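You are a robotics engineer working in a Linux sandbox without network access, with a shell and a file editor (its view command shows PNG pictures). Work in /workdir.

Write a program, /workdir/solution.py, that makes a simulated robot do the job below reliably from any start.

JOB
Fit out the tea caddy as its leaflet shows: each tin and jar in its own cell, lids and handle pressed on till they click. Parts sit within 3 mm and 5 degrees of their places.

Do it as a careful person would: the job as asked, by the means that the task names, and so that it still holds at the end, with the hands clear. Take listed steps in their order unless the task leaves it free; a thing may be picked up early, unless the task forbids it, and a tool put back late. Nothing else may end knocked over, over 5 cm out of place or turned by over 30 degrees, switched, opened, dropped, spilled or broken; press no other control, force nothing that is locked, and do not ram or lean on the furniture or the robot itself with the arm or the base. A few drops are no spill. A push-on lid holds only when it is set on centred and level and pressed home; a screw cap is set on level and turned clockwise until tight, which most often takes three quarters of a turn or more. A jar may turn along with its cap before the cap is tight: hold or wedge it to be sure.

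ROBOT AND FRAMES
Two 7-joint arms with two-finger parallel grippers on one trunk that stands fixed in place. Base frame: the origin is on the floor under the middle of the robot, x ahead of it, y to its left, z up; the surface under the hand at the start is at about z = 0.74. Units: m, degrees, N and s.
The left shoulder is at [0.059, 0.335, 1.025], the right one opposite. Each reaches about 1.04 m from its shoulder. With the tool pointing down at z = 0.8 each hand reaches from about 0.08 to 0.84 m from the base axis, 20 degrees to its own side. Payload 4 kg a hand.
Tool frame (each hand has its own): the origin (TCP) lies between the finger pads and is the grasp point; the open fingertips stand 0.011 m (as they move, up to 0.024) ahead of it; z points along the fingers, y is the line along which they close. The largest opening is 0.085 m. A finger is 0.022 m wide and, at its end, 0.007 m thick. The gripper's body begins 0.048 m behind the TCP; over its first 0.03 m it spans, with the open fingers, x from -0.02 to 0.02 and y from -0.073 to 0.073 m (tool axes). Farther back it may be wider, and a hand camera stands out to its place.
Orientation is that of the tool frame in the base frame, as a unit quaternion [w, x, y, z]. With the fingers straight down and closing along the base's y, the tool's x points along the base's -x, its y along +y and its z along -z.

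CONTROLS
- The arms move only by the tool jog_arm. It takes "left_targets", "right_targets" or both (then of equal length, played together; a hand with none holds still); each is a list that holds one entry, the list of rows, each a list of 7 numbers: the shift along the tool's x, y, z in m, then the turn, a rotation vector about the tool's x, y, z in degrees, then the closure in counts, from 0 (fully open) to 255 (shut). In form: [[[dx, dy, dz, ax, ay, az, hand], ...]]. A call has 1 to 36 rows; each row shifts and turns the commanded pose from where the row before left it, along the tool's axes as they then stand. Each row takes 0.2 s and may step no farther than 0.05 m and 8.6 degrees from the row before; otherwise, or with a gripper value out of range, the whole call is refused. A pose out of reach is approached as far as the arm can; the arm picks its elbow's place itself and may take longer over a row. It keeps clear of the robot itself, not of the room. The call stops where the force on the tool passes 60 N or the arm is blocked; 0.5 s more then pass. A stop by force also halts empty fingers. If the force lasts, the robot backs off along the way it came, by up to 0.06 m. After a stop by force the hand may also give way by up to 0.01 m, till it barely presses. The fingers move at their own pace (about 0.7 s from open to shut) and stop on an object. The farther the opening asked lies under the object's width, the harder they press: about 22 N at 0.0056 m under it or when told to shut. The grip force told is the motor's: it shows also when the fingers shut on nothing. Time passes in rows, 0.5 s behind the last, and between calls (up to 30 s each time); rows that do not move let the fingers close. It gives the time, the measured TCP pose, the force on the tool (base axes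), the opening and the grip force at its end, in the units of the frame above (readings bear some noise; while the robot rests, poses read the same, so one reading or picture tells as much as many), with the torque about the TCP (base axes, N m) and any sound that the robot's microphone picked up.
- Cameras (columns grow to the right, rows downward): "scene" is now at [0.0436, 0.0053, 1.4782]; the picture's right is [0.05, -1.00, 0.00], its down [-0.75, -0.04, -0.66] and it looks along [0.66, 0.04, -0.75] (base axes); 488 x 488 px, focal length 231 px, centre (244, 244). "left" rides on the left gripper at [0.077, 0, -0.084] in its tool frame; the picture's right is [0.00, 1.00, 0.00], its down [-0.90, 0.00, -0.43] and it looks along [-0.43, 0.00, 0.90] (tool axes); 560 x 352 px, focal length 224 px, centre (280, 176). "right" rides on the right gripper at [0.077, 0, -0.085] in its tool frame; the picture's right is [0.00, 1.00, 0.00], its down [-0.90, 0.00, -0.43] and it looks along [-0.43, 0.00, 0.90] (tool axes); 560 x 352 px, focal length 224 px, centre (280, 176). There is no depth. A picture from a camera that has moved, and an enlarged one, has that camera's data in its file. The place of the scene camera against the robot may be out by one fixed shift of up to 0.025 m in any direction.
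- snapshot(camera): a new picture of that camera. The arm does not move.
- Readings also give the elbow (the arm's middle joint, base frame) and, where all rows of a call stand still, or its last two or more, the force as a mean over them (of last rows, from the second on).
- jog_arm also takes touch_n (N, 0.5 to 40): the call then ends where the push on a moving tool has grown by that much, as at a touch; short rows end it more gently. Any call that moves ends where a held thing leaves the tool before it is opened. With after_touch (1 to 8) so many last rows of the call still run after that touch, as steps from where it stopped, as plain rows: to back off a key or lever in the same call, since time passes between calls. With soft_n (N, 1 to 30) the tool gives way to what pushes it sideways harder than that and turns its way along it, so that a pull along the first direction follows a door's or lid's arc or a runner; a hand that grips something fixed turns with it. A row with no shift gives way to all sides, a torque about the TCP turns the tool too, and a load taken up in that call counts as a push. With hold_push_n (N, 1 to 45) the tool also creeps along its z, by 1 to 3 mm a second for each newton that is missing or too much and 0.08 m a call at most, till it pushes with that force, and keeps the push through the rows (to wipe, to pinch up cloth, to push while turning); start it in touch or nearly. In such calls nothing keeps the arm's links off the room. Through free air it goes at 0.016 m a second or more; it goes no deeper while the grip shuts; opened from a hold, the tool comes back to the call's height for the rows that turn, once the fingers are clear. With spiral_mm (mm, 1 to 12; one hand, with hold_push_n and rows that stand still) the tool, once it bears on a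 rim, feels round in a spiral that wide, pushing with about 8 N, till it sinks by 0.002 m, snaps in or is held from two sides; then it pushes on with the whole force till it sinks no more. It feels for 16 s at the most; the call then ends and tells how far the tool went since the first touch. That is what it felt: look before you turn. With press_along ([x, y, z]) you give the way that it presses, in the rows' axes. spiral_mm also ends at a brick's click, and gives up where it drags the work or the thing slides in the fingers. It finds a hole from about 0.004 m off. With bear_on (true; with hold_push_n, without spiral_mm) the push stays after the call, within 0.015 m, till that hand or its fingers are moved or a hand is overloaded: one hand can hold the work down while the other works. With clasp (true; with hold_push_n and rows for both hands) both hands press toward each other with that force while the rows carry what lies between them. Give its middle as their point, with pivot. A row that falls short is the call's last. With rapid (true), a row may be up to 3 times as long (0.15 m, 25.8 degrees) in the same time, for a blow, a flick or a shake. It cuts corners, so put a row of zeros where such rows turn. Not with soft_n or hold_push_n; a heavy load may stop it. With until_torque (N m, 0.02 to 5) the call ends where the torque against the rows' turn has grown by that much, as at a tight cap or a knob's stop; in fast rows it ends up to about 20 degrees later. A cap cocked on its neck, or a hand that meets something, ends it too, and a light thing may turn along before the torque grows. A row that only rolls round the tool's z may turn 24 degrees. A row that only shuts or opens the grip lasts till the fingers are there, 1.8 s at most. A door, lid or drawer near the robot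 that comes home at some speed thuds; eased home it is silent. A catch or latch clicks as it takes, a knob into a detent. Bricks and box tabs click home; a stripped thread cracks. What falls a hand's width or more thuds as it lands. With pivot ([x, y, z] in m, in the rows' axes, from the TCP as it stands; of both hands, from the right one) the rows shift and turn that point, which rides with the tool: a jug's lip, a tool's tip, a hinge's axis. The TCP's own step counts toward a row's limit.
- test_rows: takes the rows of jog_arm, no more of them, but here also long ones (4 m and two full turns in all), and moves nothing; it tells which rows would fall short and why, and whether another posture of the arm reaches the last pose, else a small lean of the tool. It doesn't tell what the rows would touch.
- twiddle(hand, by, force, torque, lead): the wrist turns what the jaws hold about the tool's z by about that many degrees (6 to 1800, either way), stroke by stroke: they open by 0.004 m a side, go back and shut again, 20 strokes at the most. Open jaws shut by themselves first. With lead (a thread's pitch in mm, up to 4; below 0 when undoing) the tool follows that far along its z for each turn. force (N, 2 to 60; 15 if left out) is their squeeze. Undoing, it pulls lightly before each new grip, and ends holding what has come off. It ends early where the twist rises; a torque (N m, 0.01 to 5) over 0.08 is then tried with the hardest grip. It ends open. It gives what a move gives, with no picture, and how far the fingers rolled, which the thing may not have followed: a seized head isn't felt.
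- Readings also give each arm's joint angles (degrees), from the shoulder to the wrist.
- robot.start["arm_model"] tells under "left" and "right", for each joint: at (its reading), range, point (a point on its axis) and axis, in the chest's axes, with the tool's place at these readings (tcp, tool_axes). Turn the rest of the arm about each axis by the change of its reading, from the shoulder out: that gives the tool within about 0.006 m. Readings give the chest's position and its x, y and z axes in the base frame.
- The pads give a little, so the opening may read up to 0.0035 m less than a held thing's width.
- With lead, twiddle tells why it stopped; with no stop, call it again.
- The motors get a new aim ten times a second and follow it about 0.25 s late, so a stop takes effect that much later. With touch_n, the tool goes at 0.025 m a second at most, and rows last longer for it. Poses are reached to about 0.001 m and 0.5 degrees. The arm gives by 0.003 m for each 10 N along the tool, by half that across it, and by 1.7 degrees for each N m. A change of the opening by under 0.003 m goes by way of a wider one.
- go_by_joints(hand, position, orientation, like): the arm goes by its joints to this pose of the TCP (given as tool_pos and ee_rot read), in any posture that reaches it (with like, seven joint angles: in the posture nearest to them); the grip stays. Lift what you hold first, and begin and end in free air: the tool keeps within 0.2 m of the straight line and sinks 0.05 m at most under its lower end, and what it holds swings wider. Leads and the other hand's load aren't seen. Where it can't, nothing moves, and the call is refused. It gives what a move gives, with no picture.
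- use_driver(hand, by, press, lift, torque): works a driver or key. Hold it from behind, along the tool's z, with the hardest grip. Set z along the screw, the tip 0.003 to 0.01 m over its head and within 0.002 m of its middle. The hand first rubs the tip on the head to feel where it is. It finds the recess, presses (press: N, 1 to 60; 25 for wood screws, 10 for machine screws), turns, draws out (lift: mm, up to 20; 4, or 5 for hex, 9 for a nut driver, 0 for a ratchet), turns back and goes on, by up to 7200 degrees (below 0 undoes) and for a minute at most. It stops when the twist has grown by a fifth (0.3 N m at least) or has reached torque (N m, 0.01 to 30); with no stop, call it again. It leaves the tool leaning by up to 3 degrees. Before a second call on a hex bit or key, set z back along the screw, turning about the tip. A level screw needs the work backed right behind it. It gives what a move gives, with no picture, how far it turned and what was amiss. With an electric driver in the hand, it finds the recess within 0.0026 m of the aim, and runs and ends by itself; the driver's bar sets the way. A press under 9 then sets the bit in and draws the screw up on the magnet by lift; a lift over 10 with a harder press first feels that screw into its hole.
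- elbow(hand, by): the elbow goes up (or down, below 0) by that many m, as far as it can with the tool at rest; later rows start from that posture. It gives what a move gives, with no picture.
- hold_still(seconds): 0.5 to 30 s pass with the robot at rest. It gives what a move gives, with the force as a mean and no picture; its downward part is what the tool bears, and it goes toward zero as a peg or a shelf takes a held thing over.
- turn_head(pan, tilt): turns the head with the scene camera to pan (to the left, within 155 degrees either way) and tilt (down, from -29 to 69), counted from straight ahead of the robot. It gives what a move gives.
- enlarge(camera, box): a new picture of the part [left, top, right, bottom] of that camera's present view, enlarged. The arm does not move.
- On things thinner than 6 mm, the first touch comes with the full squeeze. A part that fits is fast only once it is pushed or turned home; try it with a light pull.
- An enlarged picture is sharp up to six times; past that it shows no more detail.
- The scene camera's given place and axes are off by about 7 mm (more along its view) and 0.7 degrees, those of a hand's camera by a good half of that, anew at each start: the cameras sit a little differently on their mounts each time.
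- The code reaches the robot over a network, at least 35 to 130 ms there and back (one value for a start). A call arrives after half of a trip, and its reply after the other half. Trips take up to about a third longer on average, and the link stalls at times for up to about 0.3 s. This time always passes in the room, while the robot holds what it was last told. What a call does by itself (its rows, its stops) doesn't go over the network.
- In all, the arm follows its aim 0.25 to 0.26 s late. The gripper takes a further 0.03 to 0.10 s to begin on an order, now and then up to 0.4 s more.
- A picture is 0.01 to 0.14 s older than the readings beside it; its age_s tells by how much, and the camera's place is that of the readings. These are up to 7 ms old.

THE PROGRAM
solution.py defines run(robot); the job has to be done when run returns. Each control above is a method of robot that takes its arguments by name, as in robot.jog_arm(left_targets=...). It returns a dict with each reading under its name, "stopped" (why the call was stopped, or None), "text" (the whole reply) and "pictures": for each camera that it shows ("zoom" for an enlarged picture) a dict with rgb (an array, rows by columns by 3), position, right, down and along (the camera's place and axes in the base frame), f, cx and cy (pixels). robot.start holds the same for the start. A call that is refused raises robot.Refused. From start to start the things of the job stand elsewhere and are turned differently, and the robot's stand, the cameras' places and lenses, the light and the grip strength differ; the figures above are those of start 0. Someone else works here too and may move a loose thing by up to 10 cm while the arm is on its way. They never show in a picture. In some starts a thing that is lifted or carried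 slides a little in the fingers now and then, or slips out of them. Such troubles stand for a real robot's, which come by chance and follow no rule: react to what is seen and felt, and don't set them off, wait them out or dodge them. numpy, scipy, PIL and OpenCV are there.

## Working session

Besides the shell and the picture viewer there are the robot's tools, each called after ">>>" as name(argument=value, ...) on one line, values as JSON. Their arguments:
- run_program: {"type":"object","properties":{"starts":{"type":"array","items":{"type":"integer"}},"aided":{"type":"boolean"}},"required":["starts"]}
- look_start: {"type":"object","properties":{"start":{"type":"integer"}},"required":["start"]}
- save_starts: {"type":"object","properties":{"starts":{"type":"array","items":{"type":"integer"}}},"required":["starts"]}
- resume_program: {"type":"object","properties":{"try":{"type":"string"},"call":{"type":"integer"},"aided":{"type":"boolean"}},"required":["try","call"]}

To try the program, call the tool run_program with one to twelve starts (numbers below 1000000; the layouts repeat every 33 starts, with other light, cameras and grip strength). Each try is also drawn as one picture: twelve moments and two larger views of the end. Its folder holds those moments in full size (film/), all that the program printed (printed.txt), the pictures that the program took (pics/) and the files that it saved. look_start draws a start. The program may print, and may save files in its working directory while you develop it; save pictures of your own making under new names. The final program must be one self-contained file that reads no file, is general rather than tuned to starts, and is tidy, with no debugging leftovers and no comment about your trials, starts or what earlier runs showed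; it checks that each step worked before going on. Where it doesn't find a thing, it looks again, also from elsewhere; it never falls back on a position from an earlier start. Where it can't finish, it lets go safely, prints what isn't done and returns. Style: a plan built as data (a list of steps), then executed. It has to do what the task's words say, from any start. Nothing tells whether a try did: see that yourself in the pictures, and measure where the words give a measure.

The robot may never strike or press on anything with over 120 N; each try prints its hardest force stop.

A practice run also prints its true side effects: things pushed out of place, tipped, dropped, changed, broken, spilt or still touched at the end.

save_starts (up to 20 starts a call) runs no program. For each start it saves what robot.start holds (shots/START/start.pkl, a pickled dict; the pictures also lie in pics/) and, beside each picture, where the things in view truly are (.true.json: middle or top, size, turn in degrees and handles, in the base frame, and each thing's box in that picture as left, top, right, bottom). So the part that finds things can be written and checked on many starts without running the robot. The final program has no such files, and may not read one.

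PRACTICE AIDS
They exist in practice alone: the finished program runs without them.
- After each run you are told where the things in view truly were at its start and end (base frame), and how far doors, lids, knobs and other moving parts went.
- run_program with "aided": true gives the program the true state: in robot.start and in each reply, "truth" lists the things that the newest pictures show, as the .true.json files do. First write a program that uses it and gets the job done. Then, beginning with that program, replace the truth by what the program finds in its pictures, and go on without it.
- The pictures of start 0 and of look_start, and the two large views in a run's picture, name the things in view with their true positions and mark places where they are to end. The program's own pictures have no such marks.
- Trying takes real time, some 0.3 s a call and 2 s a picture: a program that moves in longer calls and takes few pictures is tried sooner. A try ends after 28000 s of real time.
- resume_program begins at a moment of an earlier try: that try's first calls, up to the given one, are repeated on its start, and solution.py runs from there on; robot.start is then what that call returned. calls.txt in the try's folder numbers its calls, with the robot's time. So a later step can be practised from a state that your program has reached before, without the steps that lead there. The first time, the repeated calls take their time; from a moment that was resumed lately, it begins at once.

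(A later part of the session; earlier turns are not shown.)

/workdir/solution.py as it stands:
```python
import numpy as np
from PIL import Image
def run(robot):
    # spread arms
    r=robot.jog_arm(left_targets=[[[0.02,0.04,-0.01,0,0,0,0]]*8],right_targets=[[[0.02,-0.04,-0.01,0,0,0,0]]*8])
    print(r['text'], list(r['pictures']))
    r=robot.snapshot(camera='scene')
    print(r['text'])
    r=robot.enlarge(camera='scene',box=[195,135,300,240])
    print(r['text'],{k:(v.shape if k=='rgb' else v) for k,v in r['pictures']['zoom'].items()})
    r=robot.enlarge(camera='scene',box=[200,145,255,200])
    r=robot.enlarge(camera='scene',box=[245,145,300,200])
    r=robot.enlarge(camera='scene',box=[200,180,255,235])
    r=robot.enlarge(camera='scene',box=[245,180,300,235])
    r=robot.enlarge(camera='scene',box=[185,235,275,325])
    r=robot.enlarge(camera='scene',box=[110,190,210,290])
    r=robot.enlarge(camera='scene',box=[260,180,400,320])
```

```bash
cd /workdir; ls -R runs/004_start0; cat runs/004_start0/calls.txt
```

```text
runs/004_start0:
calls.txt
film
film.png
pics
printed.txt
solution.py

runs/004_start0/film:
00_0s.png
01_0s.png
02_0s.png
03_3s.png
04_3s.png
05_3s.png
06_3s.png
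07_3s.png
08_3s.png
09_3s.png
10_3s.png
11_3s.png

runs/004_start0/pics:
000_left.json
000_left.png
000_right.json
000_right.png
000_scene.json
000_scene.png
002_scene.json
002_scene.png
003_zoom.json
003_zoom.png
004_zoom.json
004_zoom.png
005_zoom.json
005_zoom.png
006_zoom.json
006_zoom.png
007_zoom.json
007_zoom.png
008_zoom.json
008_zoom.png
009_zoom.json
009_zoom.png
010_zoom.json
010_zoom.png
1 2.4 s jog_arm
2 2.5 s snapshot
3 2.6 s enlarge
4 2.7 s enlarge
5 2.8 s enlarge
6 2.8 s enlarge
7 2.9 s enlarge
8 3.0 s enlarge
9 3.0 s enlarge
10 3.1 s enlarge
```

View /workdir/runs/004_start0/film.png

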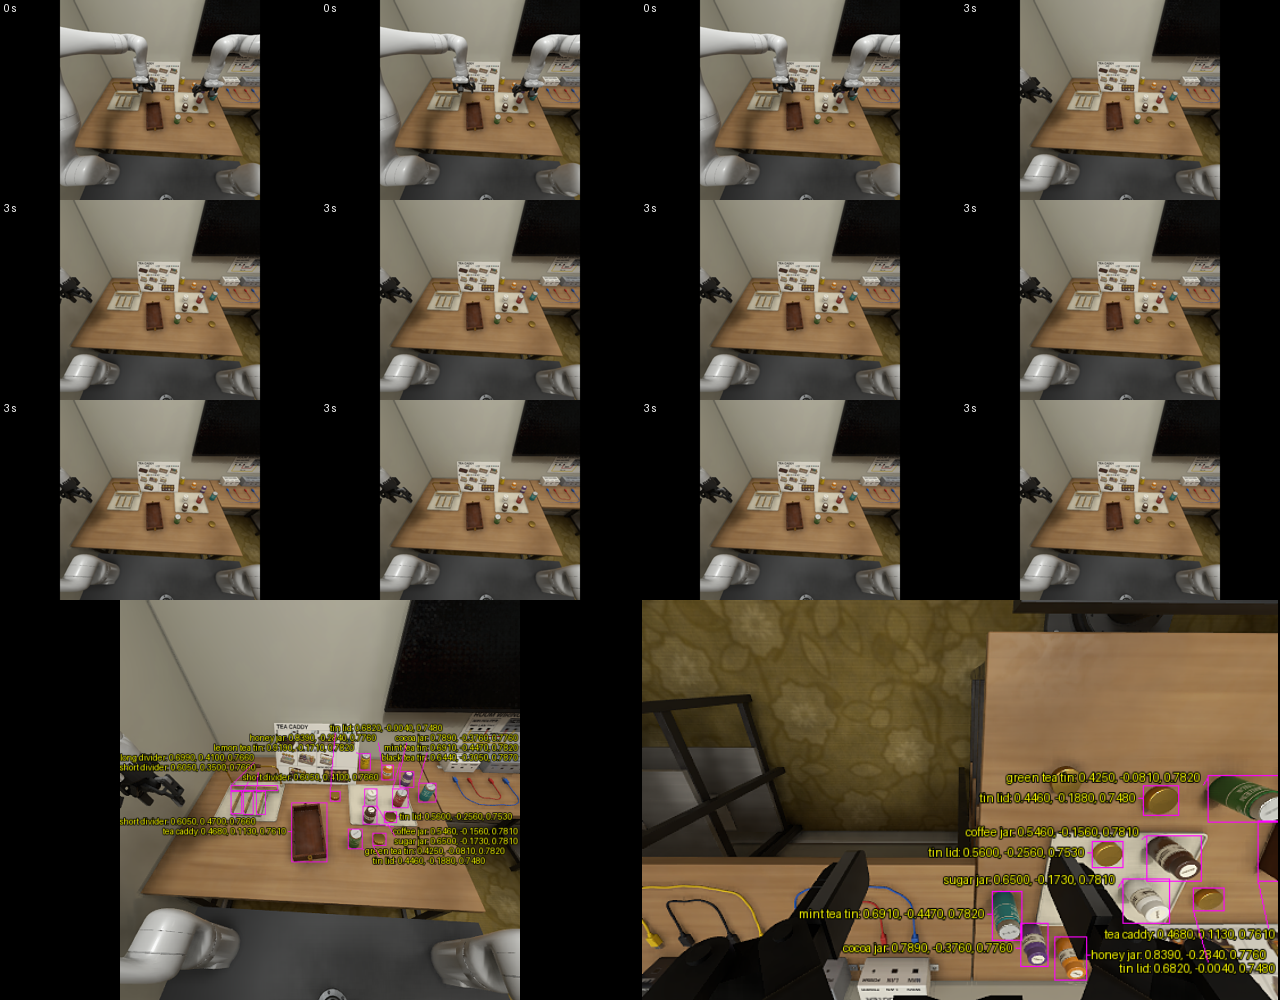

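```bash
cd /workdir; cat > mont.py <<'E'
import sys,cv2,numpy as np
def mont(files,out,cols=2,scale=1.0):
    ims=[cv2.imread(f) if isinstance(f,str) else f for f in files]
    ims=[cv2.resize(i,None,fx=scale,fy=scale,interpolation=cv2.INTER_CUBIC if scale>1 else cv2.INTER_AREA) for i in ims]
    h=max(i.shape[0] for i in ims);w=max(i.shape[1] for i in ims)
    rows=(len(ims)+cols-1)//cols
    M=np.zeros((rows*h,cols*w,3),np.uint8)
    for k,i in enumerate(ims): M[k//cols*h:k//cols*h+i.shape[0],k%cols*w:k%cols*w+i.shape[1]]=i
    cv2.imwrite(out,M)
if __name__=='__main__':
    mont(sys.argv[4:],sys.argv[1],int(sys.argv[2]),float(sys.argv[3]))
E
mkdir -p v; P=runs/004_start0/pics; python3 mont.py v/a.png 2 1.4 $P/003_zoom.png $P/008_zoom.png $P/009_zoom.png $P/010_zoom.png;  python3 mont.py v/b.png 2 1.2 $P/00[4567]_zoom.png
```

```text
(no output)
```

View /workdir/v/a.png

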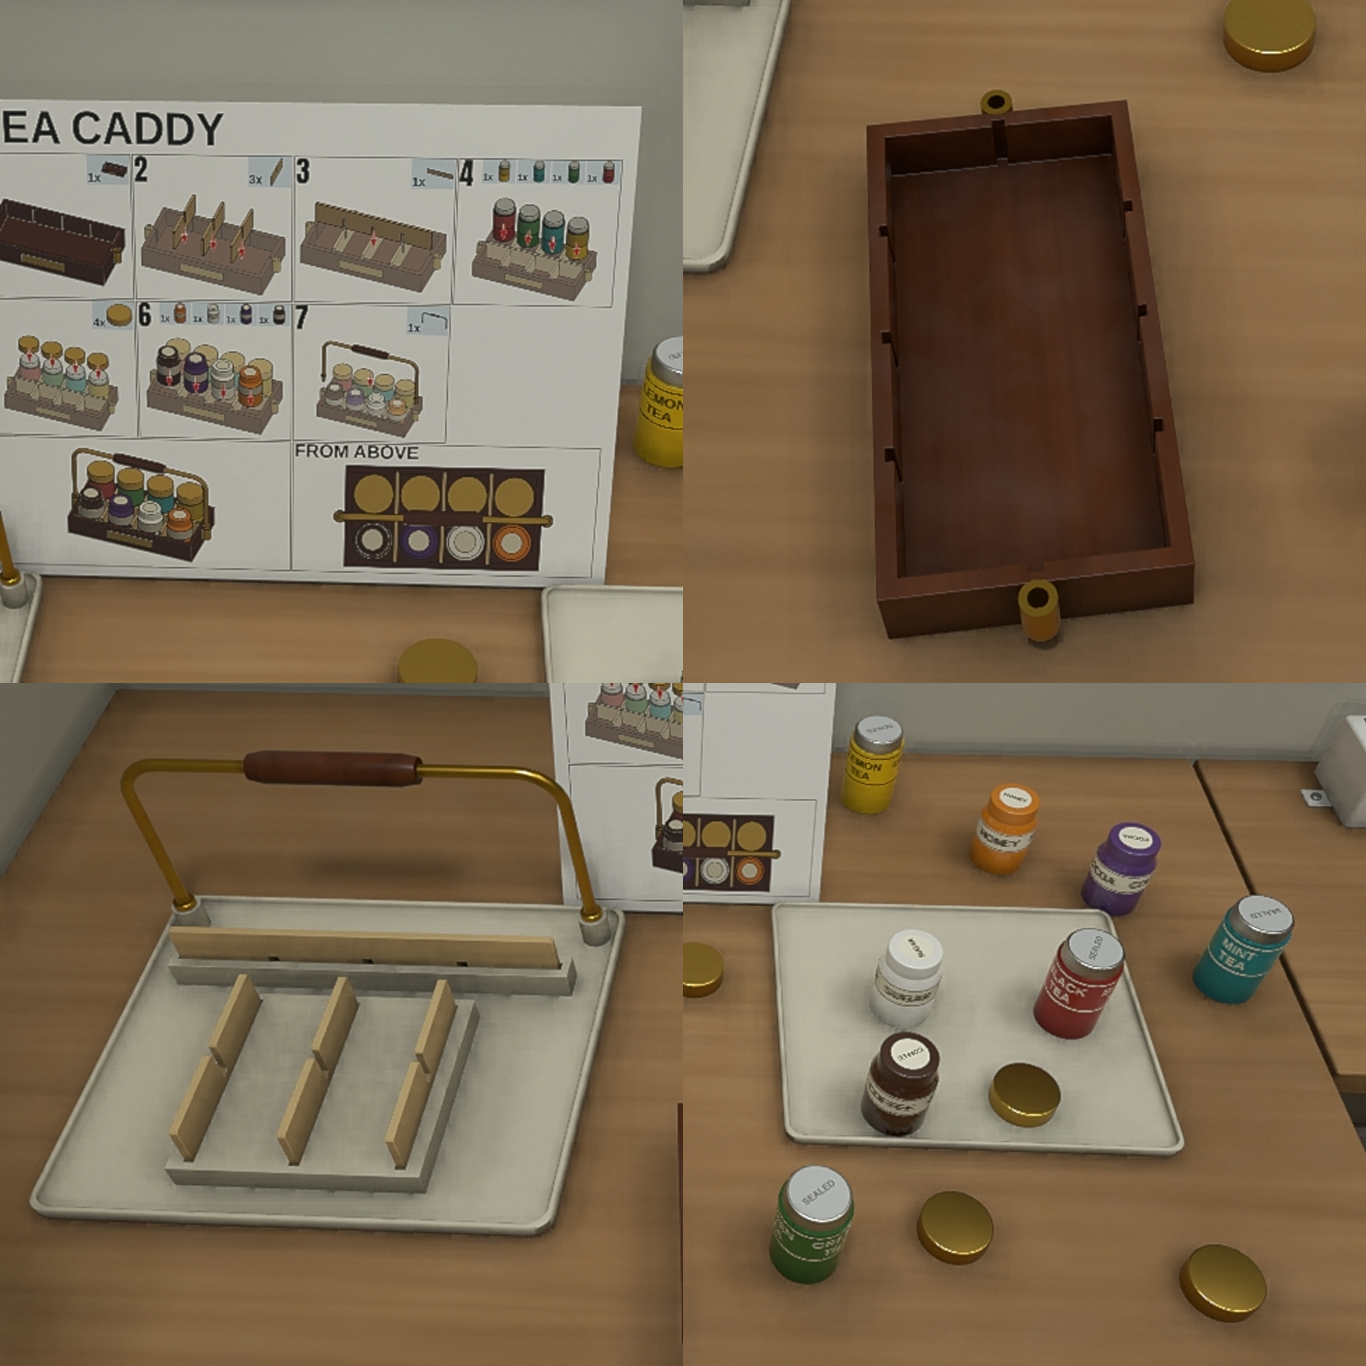

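View /workdir/v/b.png

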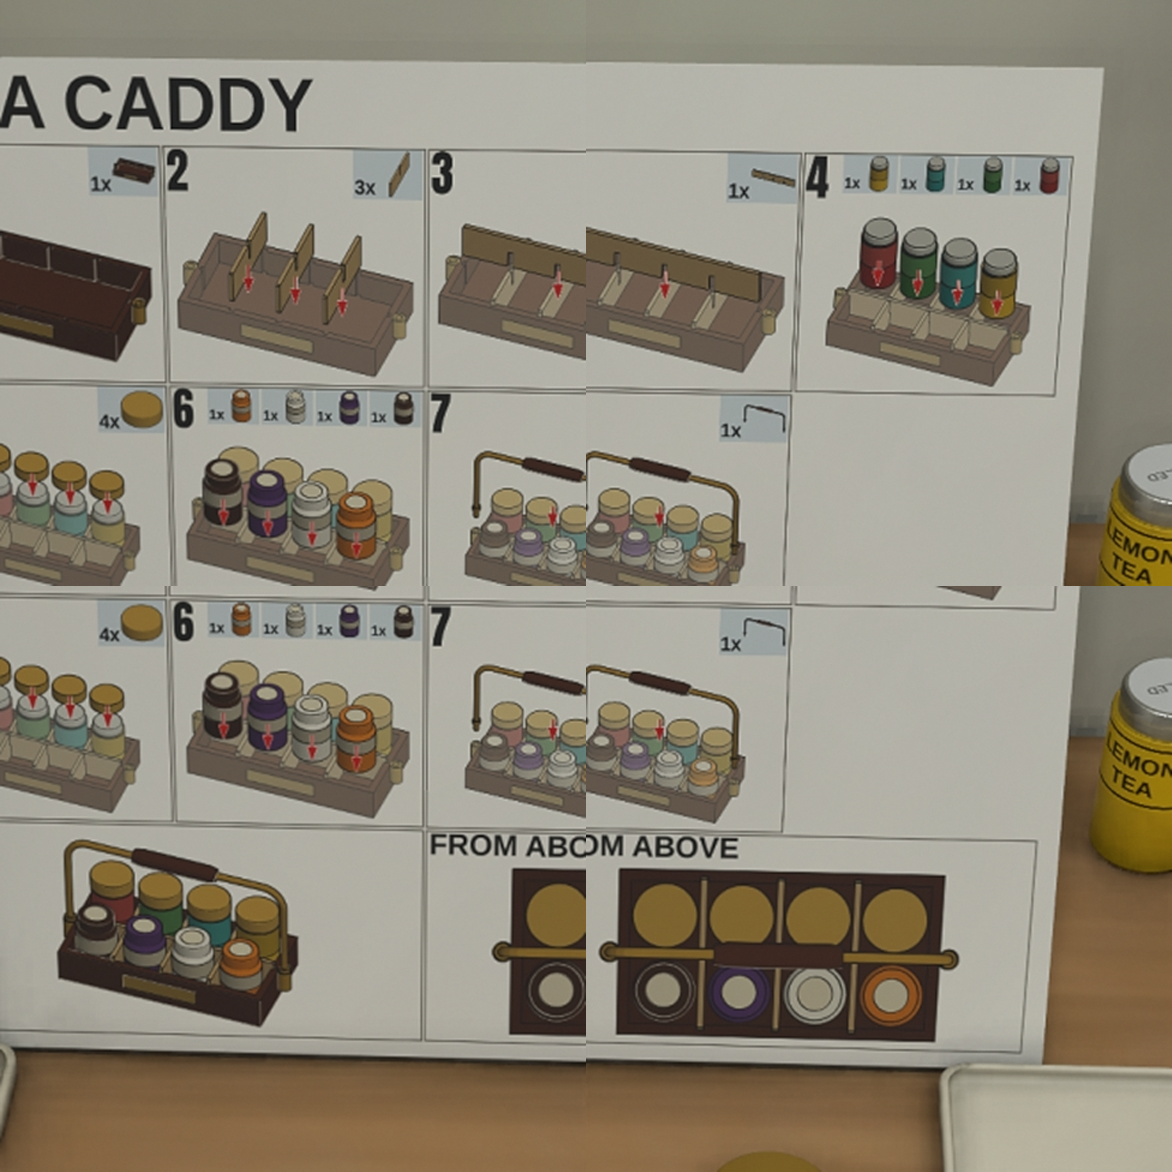

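```bash
cd /workdir; cat > t1.py <<'E'
import pickle,cv2,numpy as np
from mont import mont
def proj(p,X):
    d=np.asarray(X)-p['position'];z=d@p['along']
    return np.stack([p['cx']+p['f']*(d@p['right'])/z,p['cy']+p['f']*(d@p['down'])/z],-1)
ims=[]
for s in range(33):
    p=pickle.load(open(f'shots/{s}/start.pkl','rb'))['pictures']['scene']
    u=proj(p,[0.85,0.08,0.85]).astype(int)
    im=p['rgb'][u[1]-50:u[1]+50,u[0]-70:u[0]+70,::-1]
    im=cv2.resize(im,None,fx=2,fy=2,interpolation=cv2.INTER_CUBIC).copy()
    cv2.putText(im,str(s),(2,15),0,0.5,(0,0,255),2)
    ims.append(im)
mont(ims,'v/a.png',6)
E
python3 t1.py
```

```text
(no output)
```

View /workdir/v/a.png

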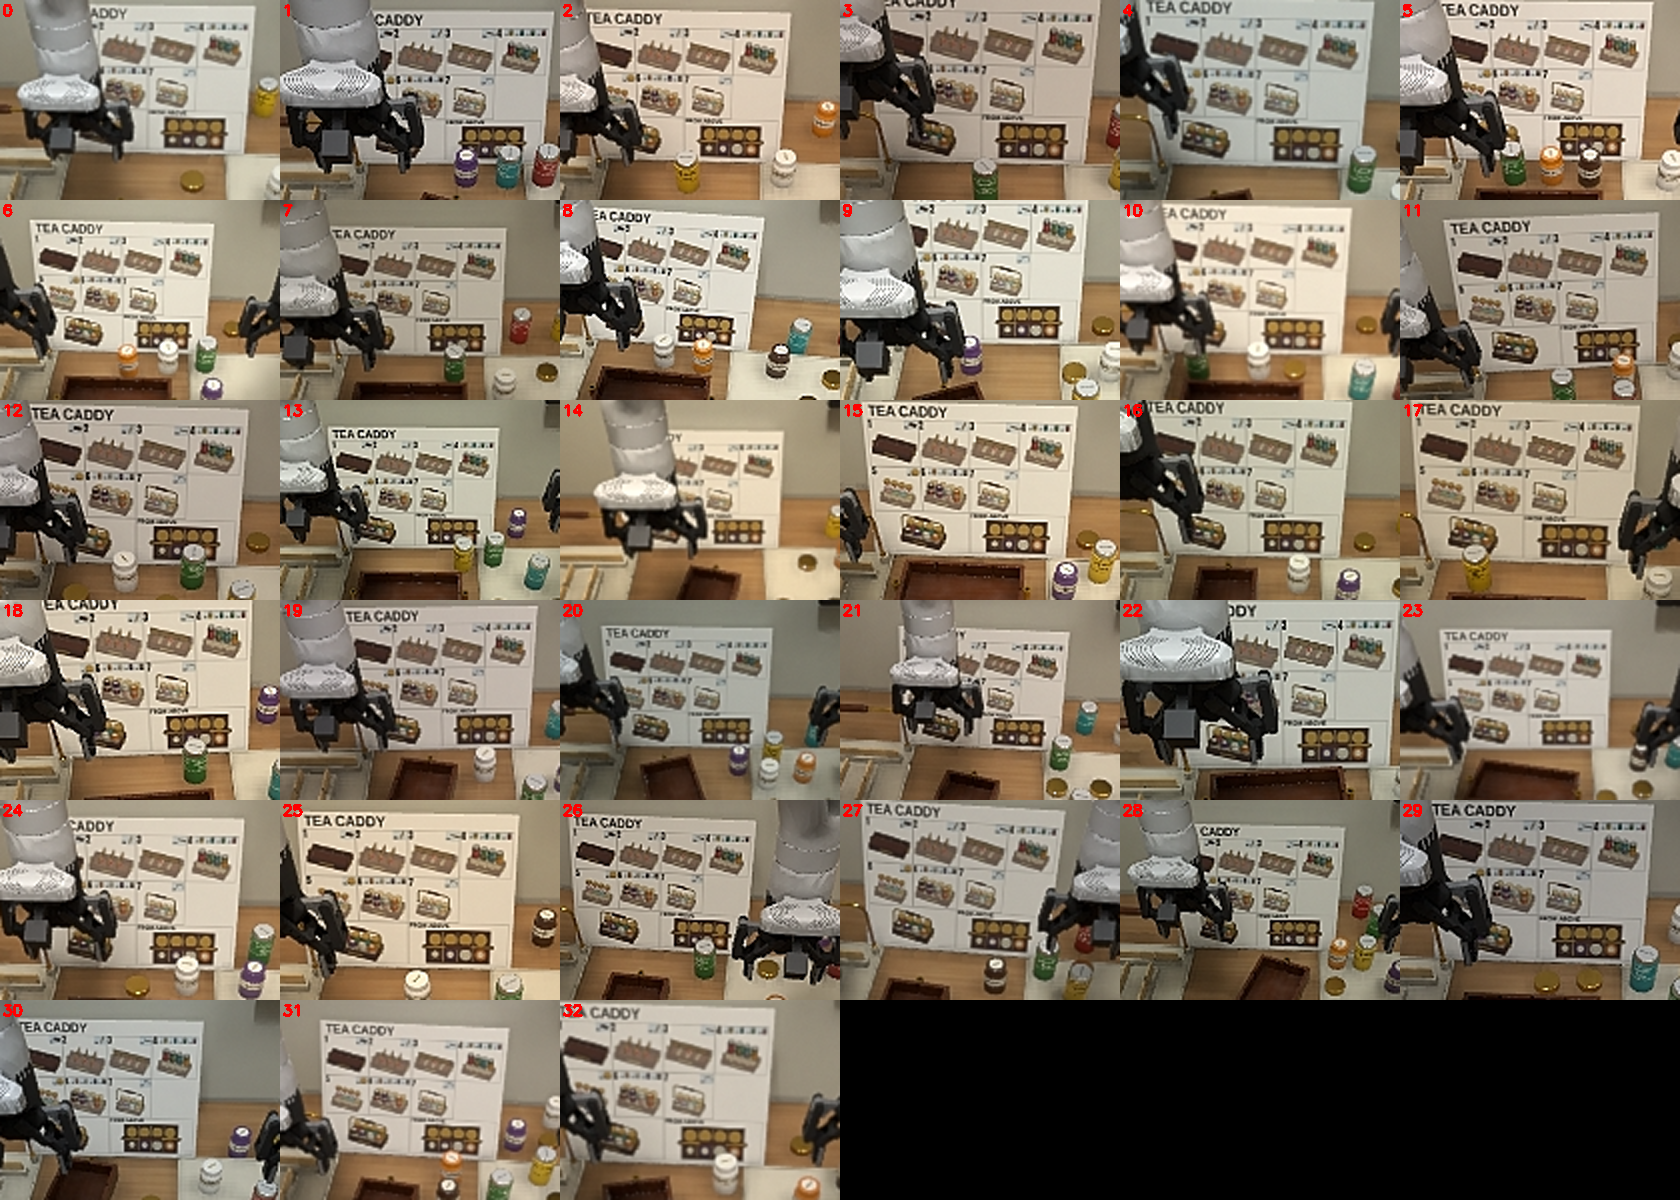

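```bash
cd /workdir; mkdir -p exp; cat > exp/base0.py <<'E'
import numpy as np, pickle, time
from scipy.spatial.transform import Rotation as Rot
def quat(q): return Rot.from_quat([q[1],q[2],q[3],q[0]]).as_matrix()
def Rtool(a,tilt=0):
    """camera side at azimuth a; tilt>0 swings the fingertips toward the camera side"""
    R=Rot.from_euler('z',a,degrees=True).as_matrix()@np.diag([1,-1,-1.])
    return R@Rot.from_euler('y',tilt,degrees=True).as_matrix()
class B:
    def __init__(s,robot):
        s.r=robot; s.last=robot.start; s.a={'left':-180.,'right':180.}; s.t={'left':0.,'right':0.}; s.g={'left':0,'right':0}; s.pics=[]; s.logf=open('log.txt','w')
    def log(s,*a): print(*a,file=s.logf,flush=True)
    def pose(s,h): return np.array(s.last[h+'_tool_pos']),quat(s.last[h+'_ee_rot'])
    def jog(s,h,rows,**k):
        s.last=s.r.jog_arm(**{h+'_targets':[[[float(x) for x in r] for r in rows]]},**k); return s.last
    def rows(s,h,p,a,t,step=0.045,rs=8):
        p0,R0=s.pose(h); p=np.array(p,float)
        n=int(max(1,np.ceil(np.linalg.norm(p-p0)/step),np.ceil(np.hypot(a-s.a[h],t-s.t[h])/rs)))
        rows=[]; pp,RR=p0,R0
        for i in range(1,n+1):
            u=i/n; P=p0+(p-p0)*u; R=Rtool(s.a[h]+(a-s.a[h])*u,s.t[h]+(t-s.t[h])*u)
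            rows.append([*(RR.T@(P-pp)),*Rot.from_matrix(RR.T@R).as_rotvec(degrees=True),s.g[h]]); pp,RR=P,R
        return rows
    def go(s,h,p,a=None,t=0,step=0.045,**k):
        a=s.a[h] if a is None else a
        rows=s.rows(h,p,a,t,step,7.5)
        for i in range(0,len(rows),36): r=s.jog(h,rows[i:i+36],**k)
        s.a[h]=a;s.t[h]=t
        s.rep(h,p,a,t); return r
    def rep(s,h,p,a,t):
        P,R=s.pose(h); r=s.last
        s.log(h,np.round(p,3),a,t,'err',np.round((P-p)*1e3,1),np.round(Rot.from_matrix(R@Rtool(a,t).T).as_rotvec(degrees=True),2),r[h+'_joint angles'],r['stopped'],r['time_s'])
    def pic(s,h,box=None,tag=''):
        r=s.r.snapshot(camera=h) if box is None else s.r.enlarge(camera=h,box=[int(b) for b in box])
        p=dict(list(r['pictures'].values())[0]); p['cam']=h; p['tag']=tag
        if h!='scene': p['tcp']=s.pose(h); p['w']=s.last[h+'_grip_width']
        s.pics.append(p); return p
    def save(s): pickle.dump(s.pics,open('pics.pkl','wb'))
def proj(p,X):
    d=np.asarray(X)-p['position'];z=d@p['along']
    return np.stack([p['cx']+p['f']*(d@p['right'])/z,p['cy']+p['f']*(d@p['down'])/z],-1)
E
cat > exp/e1.py <<'E'
def run(robot):
    b=B(robot); t0=time.time()
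    b.go('right',[0.35,-0.5,1.05],90)
    b.go('left',[0.5,0.2,1.0],-90)
    for i in range(3):
        b.jog('left',[[0]*7]); b.rep('left',np.array([0.5,0.2,1.0]),-90,0)
    for i in range(3):
        b.go('left',[0.5,0.2,1.0],-90)
    b.log(b.last['text'])
    C=np.array([0.468,0.113,0.78])
    for a,t,d in [(-170,0,0.14),(-80,0,0.14),(10,0,0.14),(100,0,0.14),(10,25,0.14),(-80,25,0.14),(-80,-15,0.14),(100,-15,0.14)]:
        R=Rtool(a,t); cam=np.array([0.077,0,-0.084]); al=np.array([-0.43,0,0.903])
        p=C-R@(cam+al*0.26)+ R@np.array([0.03,0,0])
        b.go('left',p,a,t); b.go('left',p,a,t)
        pic=b.pic('left')
        u=proj(pic,C); b.pic('left',[u[0]-140,max(0,u[1]-130),u[0]+140,u[1]+100])
    for p,a,t in [([0.6,0.41,0.92],0,0),([0.62,0.41,0.97],0,25),([0.6,0.41,0.95],-90,0)]:
        b.go('left',p,a,t); b.go('left',p,a,t); b.pic('left')
    b.log(time.time()-t0); b.save()
E
cat exp/base0.py exp/e1.py > solution.py
```

```text
(no output)
```

>>> run_program(starts=[0])

```text
start 0: the program ran to its end; ended at 55 s after 49 calls; force stops 0; side effects: none; picture: runs/005_start0/film.png
truly, at the start (base frame, m): tea caddy middle [0.468, 0.113, 0.761], turned -170.0 degrees; short divider middle [0.605, 0.47, 0.766], turned 0.0 degrees; short divider middle [0.605, 0.41, 0.766], turned 0.0 degrees; short divider middle [0.605, 0.35, 0.766], turned 0.0 degrees; long divider middle [0.699, 0.41, 0.766], turned -90.0 degrees; black tea tin middle [0.644, -0.305, 0.787], turned -26.0 degrees; green tea tin middle [0.425, -0.081, 0.782], turned -51.0 degrees; mint tea tin middle [0.691, -0.447, 0.782], turned 108.0 degrees; lemon tea tin middle [0.919, -0.171, 0.782], turned 112.0 degrees; coffee jar middle [0.546, -0.156,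 0.781], turned 118.0 degrees; cocoa jar middle [0.789, -0.376, 0.776], turned 76.0 degrees; sugar jar middle [0.65, -0.173, 0.781], turned 21.0 degrees; honey jar middle [0.839, -0.284, 0.776], turned -118.0 degrees; tin lid middle [0.446, -0.188, 0.748], turned -102.0 degrees; tin lid middle [0.682, -0.004, 0.748], turned 134.0 degrees; tin lid middle [0.56, -0.256, 0.753], turned 90.0 degrees
truly, at the end (base frame, m): tea caddy middle [0.468, 0.113, 0.761], turned -170.0 degrees; short divider middle [0.605, 0.47, 0.766], turned 0.0 degrees; short divider middle [0.605, 0.41, 0.766], turned 0.0 degrees; short divider middle [0.605, 0.35, 0.766], turned 0.0 degrees; long divider middle [0.699, 0.41, 0.766], turned -90.0 degrees; black tea tin middle [0.644, -0.305, 0.787], turned -26.0 degrees; green tea tin middle [0.425, -0.081, 0.782], turned -51.0 degrees; mint tea tin middle [0.691, -0.447, 0.782], turned 108.0 degrees; lemon tea tin middle [0.919, -0.171, 0.782], turned 112.0 degrees; coffee jar middle [0.546, -0.156, 0.781], turned 118.0 degrees; cocoa jar middle [0.789, -0.376, 0.776], turned 76.0 degrees; sugar jar middle [0.65, -0.173, 0.781], turned 21.0 degrees; honey jar middle [0.839, -0.284, 0.776], turned -118.0 degrees; tin lid middle [0.446, -0.188, 0.748], turned -102.0 degrees; tin lid middle [0.682, -0.004, 0.748], turned 134.0 degrees; tin lid middle [0.56, -0.256, 0.753], turned 90.0 degrees
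```

```bash
cd /workdir; ls runs/005_start0; cat runs/005_start0/log.txt; cat > show.py <<'E'
import sys,pickle,cv2
from mont import mont
P=pickle.load(open(sys.argv[1]+'/pics.pkl','rb'))
idx=eval(sys.argv[4]) if len(sys.argv)>4 else range(len(P))
ims=[]
for i in idx:
    im=P[i]['rgb'][:,:,::-1].copy(); cv2.putText(im,f"{i} {P[i].get('tag','')}",(3,16),0,0.55,(255,255,0),1); ims.append(im)
mont(ims,'v/a.png',int(sys.argv[2]),float(sys.argv[3]))
E
python3 show.py runs/005_start0 3 0.9 "[0,1,2,3,4,5,7,9,10,11,13,15,16,17,18]"
```

```text
calls.txt
film
film.png
log.txt
pics
pics.pkl
printed.txt
solution.py
right [ 0.35 -0.5   1.05] 90 0 err [-0.5 -1.3  0.5] [ 0.32 -0.16 -0.16] [-69.2, 7.4, -42.7, 100.0, 4.8, 74.5, 115.2] None 3.0
left [0.5 0.2 1. ] -90 0 err [0.1 0.1 0.3] [-0.    0.16  0.32] [1.3, 24.6, -22.4, 85.8, 9.6, 71.7, 64.7] None 6.0
left [0.5 0.2 1. ] -90 0 err [0.1 0.3 0.2] [-0.    0.16  0.16] [1.3, 24.6, -22.5, 85.8, 9.6, 71.6, 64.9] None 6.7
left [0.5 0.2 1. ] -90 0 err [0.1 0.2 0.1] [-0.    0.16  0.16] [1.3, 24.6, -22.5, 85.8, 9.6, 71.6, 64.9] None 7.5
left [0.5 0.2 1. ] -90 0 err [0.1 0.2 0.2] [-0.    0.16  0.16] [1.3, 24.6, -22.5, 85.8, 9.6, 71.6, 64.9] None 8.3
left [0.5 0.2 1. ] -90 0 err [ 0.1  0.1 -0.6] [-0.    0.16  0.16] [1.3, 24.6, -22.5, 85.9, 9.7, 71.5, 64.9] None 9.0
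left [0.5 0.2 1. ] -90 0 err [0.  0.3 0.4] [ 0.08 -0.4  -0.4 ] [1.2, 24.3, -22.6, 86.3, 9.8, 71.0, 65.2] None 9.8
left [0.5 0.2 1. ] -90 0 err [ 0.1 -0.9  0. ] [0.08 0.08 0.16] [1.4, 24.7, -22.5, 85.7, 9.6, 71.7, 64.7] None 10.6
time_s: 10.6
left_tool_pos: [0.5001, 0.1991, 1.0]
left_ee_rot: [0.0, 0.708, -0.706, -0.001]
left_force: [0.1, -0.1, -0.8]
left_wrist_torque: [-0.03, 0.03, 0.0]
left_grip_width: 0.0854
left_finger_force: 0.0
left_joint angles: [1.4, 24.7, -22.5, 85.7, 9.6, 71.7, 64.7]
left_elbow: [0.2326, 0.3315, 1.4087]
right_tool_pos: [0.35, -0.5011, 1.0504]
right_ee_rot: [0.0, 0.707, 0.707, 0.002]
right_force: [-0.3, -0.2, -0.1]
right_wrist_torque: [-0.03, -0.01, -0.04]
right_grip_width: 0.0852
right_finger_force: 0.0
right_joint angles: [-69.0, 7.4, -42.7, 99.9, 5.0, 74.6, 115.2]
right_elbow: [0.0707, -0.3788, 1.4433]
left joints allow a turn about the tool's z of: [160.0, -300.0]
chest position: [-0.0, -0.0, 1.0248]
chest axes: [[1.0, 0.0, 0.0], [0.0, 1.0, 0.0], [0.0, 0.0, 1.0]]
head pan, tilt: [3.1, 49.0]
left [0.404 0.102 0.931] -170 0 err [-0.9 -0.6  0.5] [ 0.12 -0.1  -0.02] [3.7, 27.5, -42.8, 101.8, 21.6, 59.1, 115.4] None 13.4
left [0.404 0.102 0.931] -170 0 err [-0.4 -0.3  0.8] [ 0.01 -0.11  0.21] [3.5, 27.5, -42.8, 101.8, 21.5, 59.1, 115.4] None 14.2
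left [0.479 0.049 0.931] -80 0 err [ 0.5  0.2 -1.2] [-0.12  0.4  -0.34] [22.7, 33.8, -17.6, 83.8, 10.3, 64.2, 38.3] None 17.3
left [0.479 0.049 0.931] -80 0 err [0.3 0.1 0.2] [-0.24 -0.1   0.14] [22.9, 33.4, -17.5, 84.3, 10.5, 63.7, 37.6] None 18.1
left [0.532 0.124 0.931] 10 0 err [-0.6 -0.6 -0.2] [-0.12  0.1   0.1 ] [26.7, 33.2, 5.4, 82.5, -3.4, 64.4, -30.8] None 21.2
left [0.532 0.124 0.931] 10 0 err [ 0.7  0.6 -0.3] [-0.11 -0.01 -0.13] [26.5, 33.3, 5.3, 82.4, -3.3, 64.4, -30.5] None 21.9
left [0.457 0.177 0.931] 100 0 err [-0.6  0.6 -0.4] [ 0.01 -0.16  0.3 ] [41.3, 23.8, 28.2, 101.7, -12.9, 57.6, -108.5] None 25.1
left [0.457 0.177 0.931] 100 0 err [-0.1 -0.6  0.8] [ 0.18 -0.15 -0.34] [41.3, 23.7, 28.0, 101.4, -12.8, 57.8, -108.2] None 25.8
left [0.463 0.112 0.944] 10 25 err [ 0.8 -0.2 -1.3] [0.14 0.32 0.38] [53.1, 17.6, 15.4, 112.8, 24.1, 36.3, -67.1] None 29.9
left [0.463 0.112 0.944] 10 25 err [-0.4 -0.3  0.6] [ 0.08 -0.16 -0.23] [53.6, 17.1, 15.6, 113.3, 24.9, 35.9, -67.6] None 31.4
left [0.467 0.118 0.944] -80 25 err [0.1 0.9 0.1] [-0.08  0.01 -0.2 ] [-26.5, 31.6, -56.1, 106.5, 7.2, 40.7, 53.3] None 34.6
left [0.467 0.118 0.944] -80 25 err [ 0.1 -0.3 -0.1] [-0.01 -0.05 -0.1 ] [-26.2, 31.6, -55.9, 106.5, 7.2, 40.6, 53.1] None 35.4
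left [0.486 0.013 0.909] -80 -15 err [ 0.7 -0.2  0.4] [-0.08  0.02  0.39] [28.4, 48.7, -29.2, 65.0, 28.6, 85.4, 22.2] None 37.5
left [0.486 0.013 0.909] -80 -15 err [-0.4 -0.3  0.4] [-0.07 -0.08 -0.11] [28.4, 48.5, -29.3, 65.4, 28.8, 85.2, 22.5] None 38.2
left [0.45  0.213 0.909] 100 -15 err [-0.1 -0.2  0.8] [0.12 0.37 0.18] [8.5, 20.3, 3.6, 111.8, -21.7, 46.4, -90.4] None 43.8
left [0.45  0.213 0.909] 100 -15 err [-0.2 -0.1 -0.1] [ 0.27 -0.28 -0.47] [8.4, 20.2, 3.4, 112.2, -21.8, 45.7, -89.6] None 44.5
left [0.6  0.41 0.92] 0 0 err [ 0.8  0.4 -1. ] [-0.34  0.    0.11] [-15.4, 38.8, -11.9, 75.5, 7.6, 66.4, 2.9] None 48.1
left [0.6  0.41 0.92] 0 0 err [-0.7  0.6  0.5] [ 0.23  0.   -0.23] [-15.0, 38.5, -11.7, 75.9, 8.1, 66.4, 2.8] None 48.9
left [0.62 0.41 0.97] 0 25 err [-0.3  0.1 -1.3] [0.06 0.18 0.25] [-21.3, 24.4, -15.1, 97.1, 4.6, 34.7, 5.5] None 50.4
left [0.62 0.41 0.97] 0 25 err [1.  0.3 0.3] [-0.39 -0.29  0.15] [-21.9, 24.4, -15.6, 97.0, 4.0, 34.4, 6.1] None 51.1
left [0.6  0.41 0.95] -90 0 err [0.  0.1 0.4] [ 0.41  0.08 -0.16] [-26.9, 41.2, -36.0, 72.1, 24.1, 74.1, 81.4] None 54.4
left [0.6  0.41 0.95] -90 0 err [-0.2  0.1  0.3] [-0.32 -0.   -0.16] [-27.4, 41.3, -36.3, 72.1, 23.6, 74.0, 81.9] None 55.2
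61.56038546562195
```

View /workdir/v/a.png

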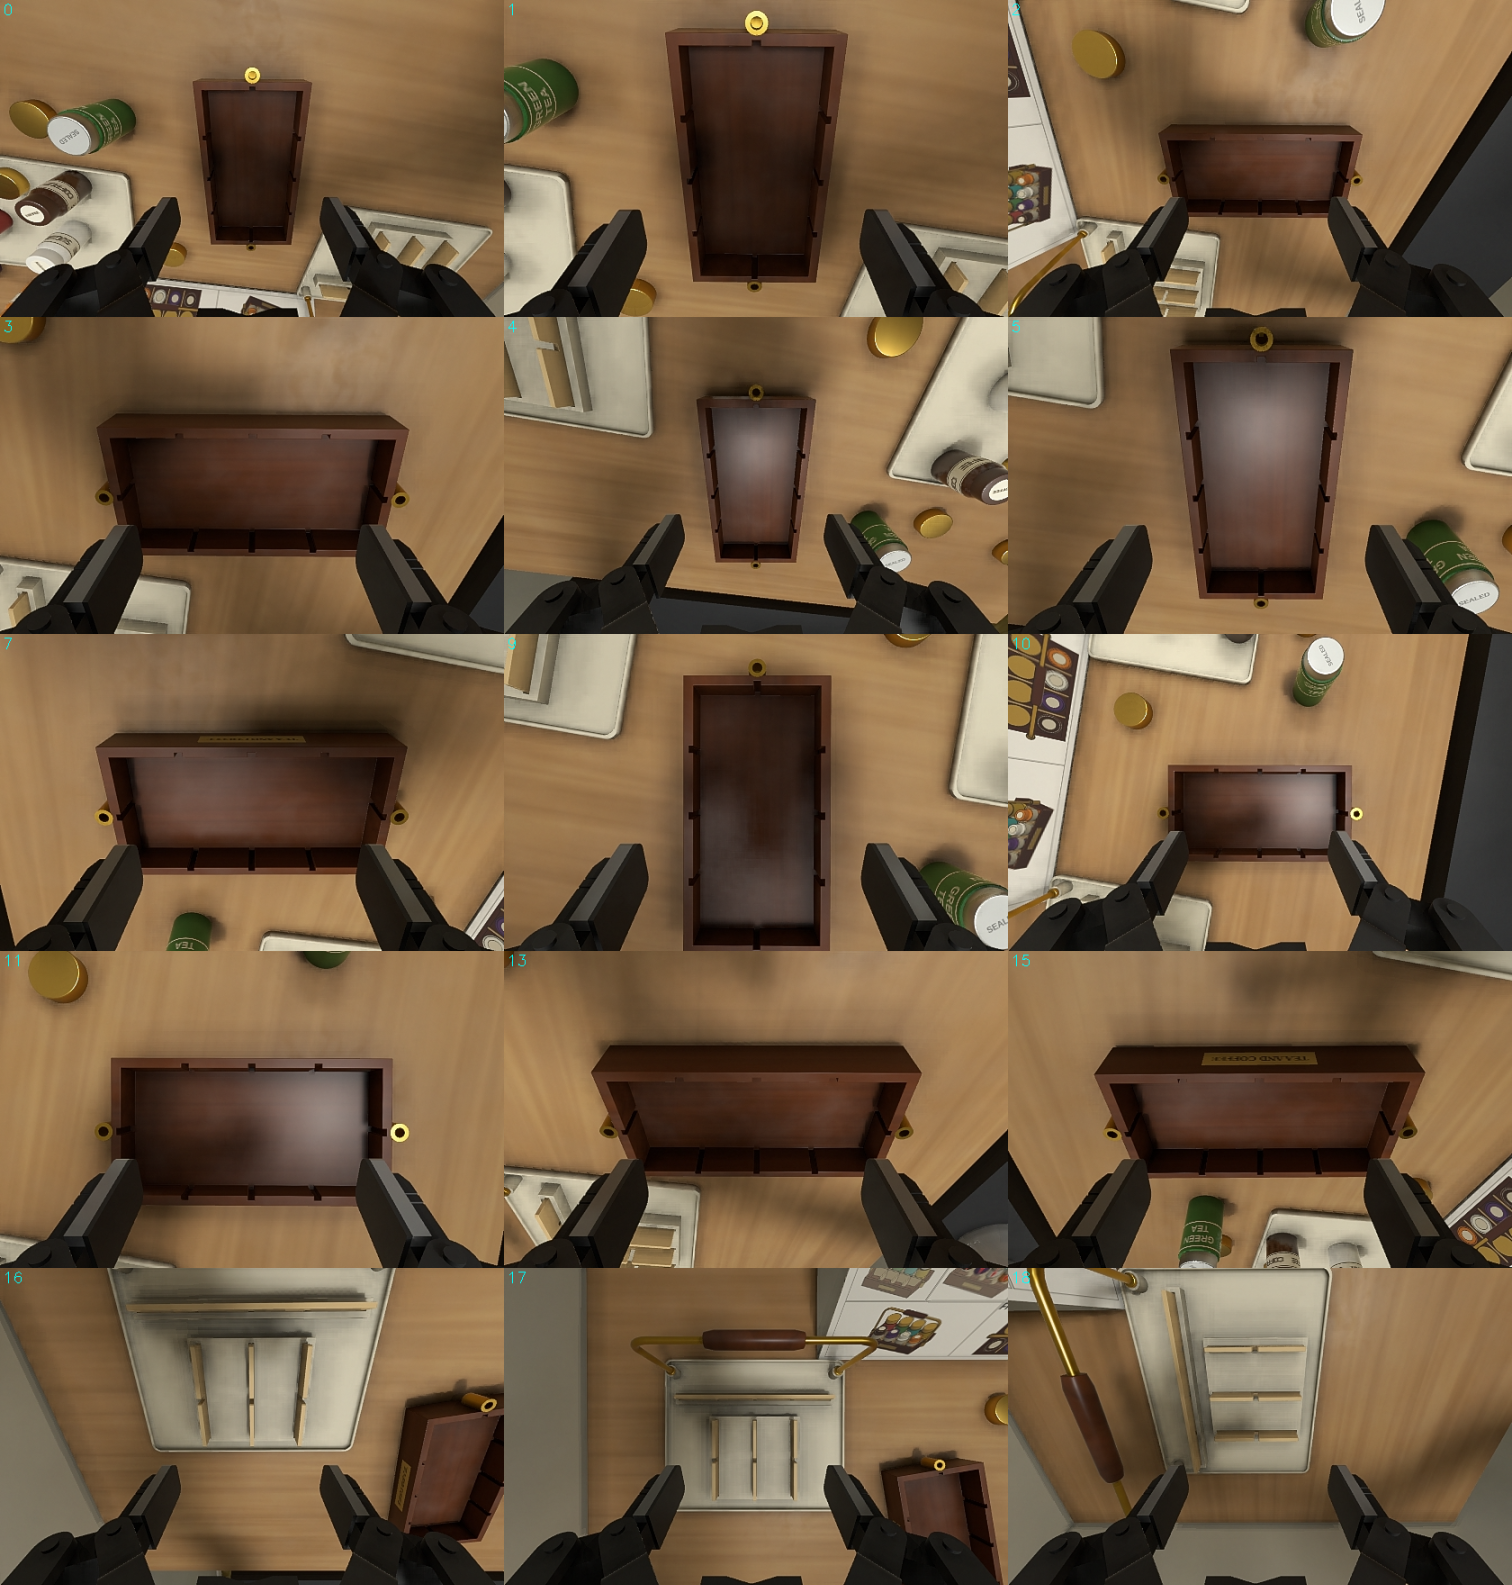

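```bash
cd /workdir; cat > exp/e2.py <<'E'
import os
def run(robot):
    b=B(robot); t0=time.time()
    def now():
        open('t','w').write('x'); return round(os.stat('t').st_mtime%10000,1), round(time.time()%10000,1)
    b.log(now())
    b.go('left',[0.5,0.2,0.95],-90); P0=np.array([0.5,0.2,0.95]); b.log(now())
    def rep(tag):
        P,R=b.pose('left'); b.log(tag,np.round(R.T@(P-P0)*1e3,1),np.round(Rot.from_matrix(Rtool(-90).T@R).as_rotvec(degrees=True),2))
    for d in [0.0005]*5+[-0.0005]*5:
        b.jog('left',[[0,d,0,0,0,0,0]]); rep(d)
    for d in [0.003]*3+[-0.003]*3:
        b.jog('left',[[d,0,0,0,0,0,0],[0]*7]); rep(('x',d))
    for d in [0.0001]*3:
        b.jog('left',[[d,0,0,0,0,0,0]]); rep(('x',d))
    for d in [0.005]*3:
        b.jog('left',[[0,0,d,0,0,0,0]],touch_n=3); rep(('z',d))
    b.log(now())
    for i in range(3): b.pic('left',[140,60,420,236]); b.log(now())
    for i in range(2): b.pic('left'); b.log(now())
    b.pic('left',[200,100,300,200]);b.pic('left',[200,100,400,150]);b.pic('scene',[200,100,400,200])
    b.log([(p['rgb'].shape,p['f'],p['cx'],p['cy']) for p in b.pics])
    b.log(now());robot.hold_still(seconds=10); b.log(now())
    b.log(robot.test_rows(left_targets=[[[0,-0.5,0,0,0,0,0]]]))
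    b.save()
E
cat exp/base0.py exp/e2.py > solution.py; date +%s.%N
```

```text
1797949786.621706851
```

>>> run_program(starts=[0])

```text
start 0: the program ran to its end; ended at 33 s after 33 calls; force stops 0; side effects: none; picture: runs/006_start0/film.png
truly, at the start (base frame, m): tea caddy middle [0.468, 0.113, 0.761], turned -170.0 degrees; short divider middle [0.605, 0.47, 0.766], turned 0.0 degrees; short divider middle [0.605, 0.41, 0.766], turned 0.0 degrees; short divider middle [0.605, 0.35, 0.766], turned 0.0 degrees; long divider middle [0.699, 0.41, 0.766], turned -90.0 degrees; black tea tin middle [0.644, -0.305, 0.787], turned -26.0 degrees; green tea tin middle [0.425, -0.081, 0.782], turned -51.0 degrees; mint tea tin middle [0.691, -0.447, 0.782], turned 108.0 degrees; lemon tea tin middle [0.919, -0.171, 0.782], turned 112.0 degrees; coffee jar middle [0.546, -0.156, 0.781], turned 118.0 degrees; cocoa jar middle [0.789, -0.376, 0.776], turned 76.0 degrees; sugar jar middle [0.65, -0.173, 0.781], turned 21.0 degrees; honey jar middle [0.839, -0.284, 0.776], turned -118.0 degrees; tin lid middle [0.446, -0.188, 0.748], turned -102.0 degrees; tin lid middle [0.682, -0.004, 0.748], turned 134.0 degrees; tin lid middle [0.56, -0.256, 0.753], turned 90.0 degrees
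truly, at the end (base frame, m): tea caddy middle [0.468, 0.113, 0.761], turned -170.0 degrees; short divider middle [0.605, 0.47, 0.766], turned 0.0 degrees; short divider middle [0.605, 0.41, 0.766], turned 0.0 degrees; short divider middle [0.605, 0.35, 0.766], turned 0.0 degrees; long divider middle [0.699, 0.41, 0.766], turned -90.0 degrees; black tea tin middle [0.644, -0.305, 0.787], turned -26.0 degrees; green tea tin middle [0.425, -0.081, 0.782], turned -51.0 degrees; mint tea tin middle [0.691, -0.447, 0.782], turned 108.0 degrees; lemon tea tin middle [0.919, -0.171, 0.782], turned 112.0 degrees; coffee jar middle [0.546, -0.156, 0.781], turned 118.0 degrees; cocoa jar middle [0.789, -0.376, 0.776], turned 76.0 degrees; sugar jar middle [0.65, -0.173, 0.781], turned 21.0 degrees; honey jar middle [0.839, -0.284, 0.776], turned -118.0 degrees; tin lid middle [0.446, -0.188, 0.748], turned -102.0 degrees; tin lid middle [0.682, -0.004, 0.748], turned 134.0 degrees; tin lid middle [0.56, -0.256, 0.753], turned 90.0 degrees
```

```bash
cd /workdir; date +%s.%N; cat runs/006*/log.txt
```

```text
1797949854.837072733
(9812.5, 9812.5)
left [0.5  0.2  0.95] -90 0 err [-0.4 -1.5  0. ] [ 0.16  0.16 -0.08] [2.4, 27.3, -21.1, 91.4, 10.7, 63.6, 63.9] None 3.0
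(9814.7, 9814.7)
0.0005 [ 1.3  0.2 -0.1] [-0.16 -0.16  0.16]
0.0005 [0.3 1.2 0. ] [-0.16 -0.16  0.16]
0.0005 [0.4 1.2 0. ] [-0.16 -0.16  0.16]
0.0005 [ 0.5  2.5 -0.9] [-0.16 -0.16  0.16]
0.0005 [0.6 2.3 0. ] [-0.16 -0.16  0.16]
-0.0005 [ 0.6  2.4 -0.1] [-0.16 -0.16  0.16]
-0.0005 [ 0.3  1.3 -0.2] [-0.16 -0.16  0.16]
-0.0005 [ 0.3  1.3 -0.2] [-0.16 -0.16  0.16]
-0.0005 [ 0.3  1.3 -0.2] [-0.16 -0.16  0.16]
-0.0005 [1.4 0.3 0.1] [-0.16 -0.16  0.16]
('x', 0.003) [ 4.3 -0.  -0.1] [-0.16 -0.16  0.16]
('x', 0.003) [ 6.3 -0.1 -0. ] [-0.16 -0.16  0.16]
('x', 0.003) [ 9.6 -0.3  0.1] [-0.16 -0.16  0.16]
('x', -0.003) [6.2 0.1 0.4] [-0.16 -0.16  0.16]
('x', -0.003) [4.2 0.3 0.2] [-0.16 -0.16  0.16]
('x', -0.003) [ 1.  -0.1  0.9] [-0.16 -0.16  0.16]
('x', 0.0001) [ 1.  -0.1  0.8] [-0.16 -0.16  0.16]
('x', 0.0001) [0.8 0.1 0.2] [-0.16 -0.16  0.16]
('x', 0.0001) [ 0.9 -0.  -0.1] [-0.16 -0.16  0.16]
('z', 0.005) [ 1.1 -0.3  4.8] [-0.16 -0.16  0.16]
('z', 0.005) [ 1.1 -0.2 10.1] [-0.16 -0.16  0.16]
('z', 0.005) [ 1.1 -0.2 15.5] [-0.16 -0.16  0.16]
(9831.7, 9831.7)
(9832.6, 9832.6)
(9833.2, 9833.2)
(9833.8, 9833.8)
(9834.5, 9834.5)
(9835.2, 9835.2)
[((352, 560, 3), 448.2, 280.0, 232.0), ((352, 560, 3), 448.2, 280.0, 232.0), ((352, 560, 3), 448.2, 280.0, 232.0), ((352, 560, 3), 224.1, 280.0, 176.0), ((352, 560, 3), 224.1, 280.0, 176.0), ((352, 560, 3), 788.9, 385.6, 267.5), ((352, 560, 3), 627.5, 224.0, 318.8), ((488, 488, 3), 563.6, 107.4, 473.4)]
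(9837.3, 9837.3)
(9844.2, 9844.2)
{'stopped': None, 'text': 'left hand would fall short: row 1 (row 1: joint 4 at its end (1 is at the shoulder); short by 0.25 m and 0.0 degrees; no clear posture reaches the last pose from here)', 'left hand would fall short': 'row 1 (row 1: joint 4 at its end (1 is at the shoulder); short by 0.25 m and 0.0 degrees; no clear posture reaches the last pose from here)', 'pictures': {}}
```

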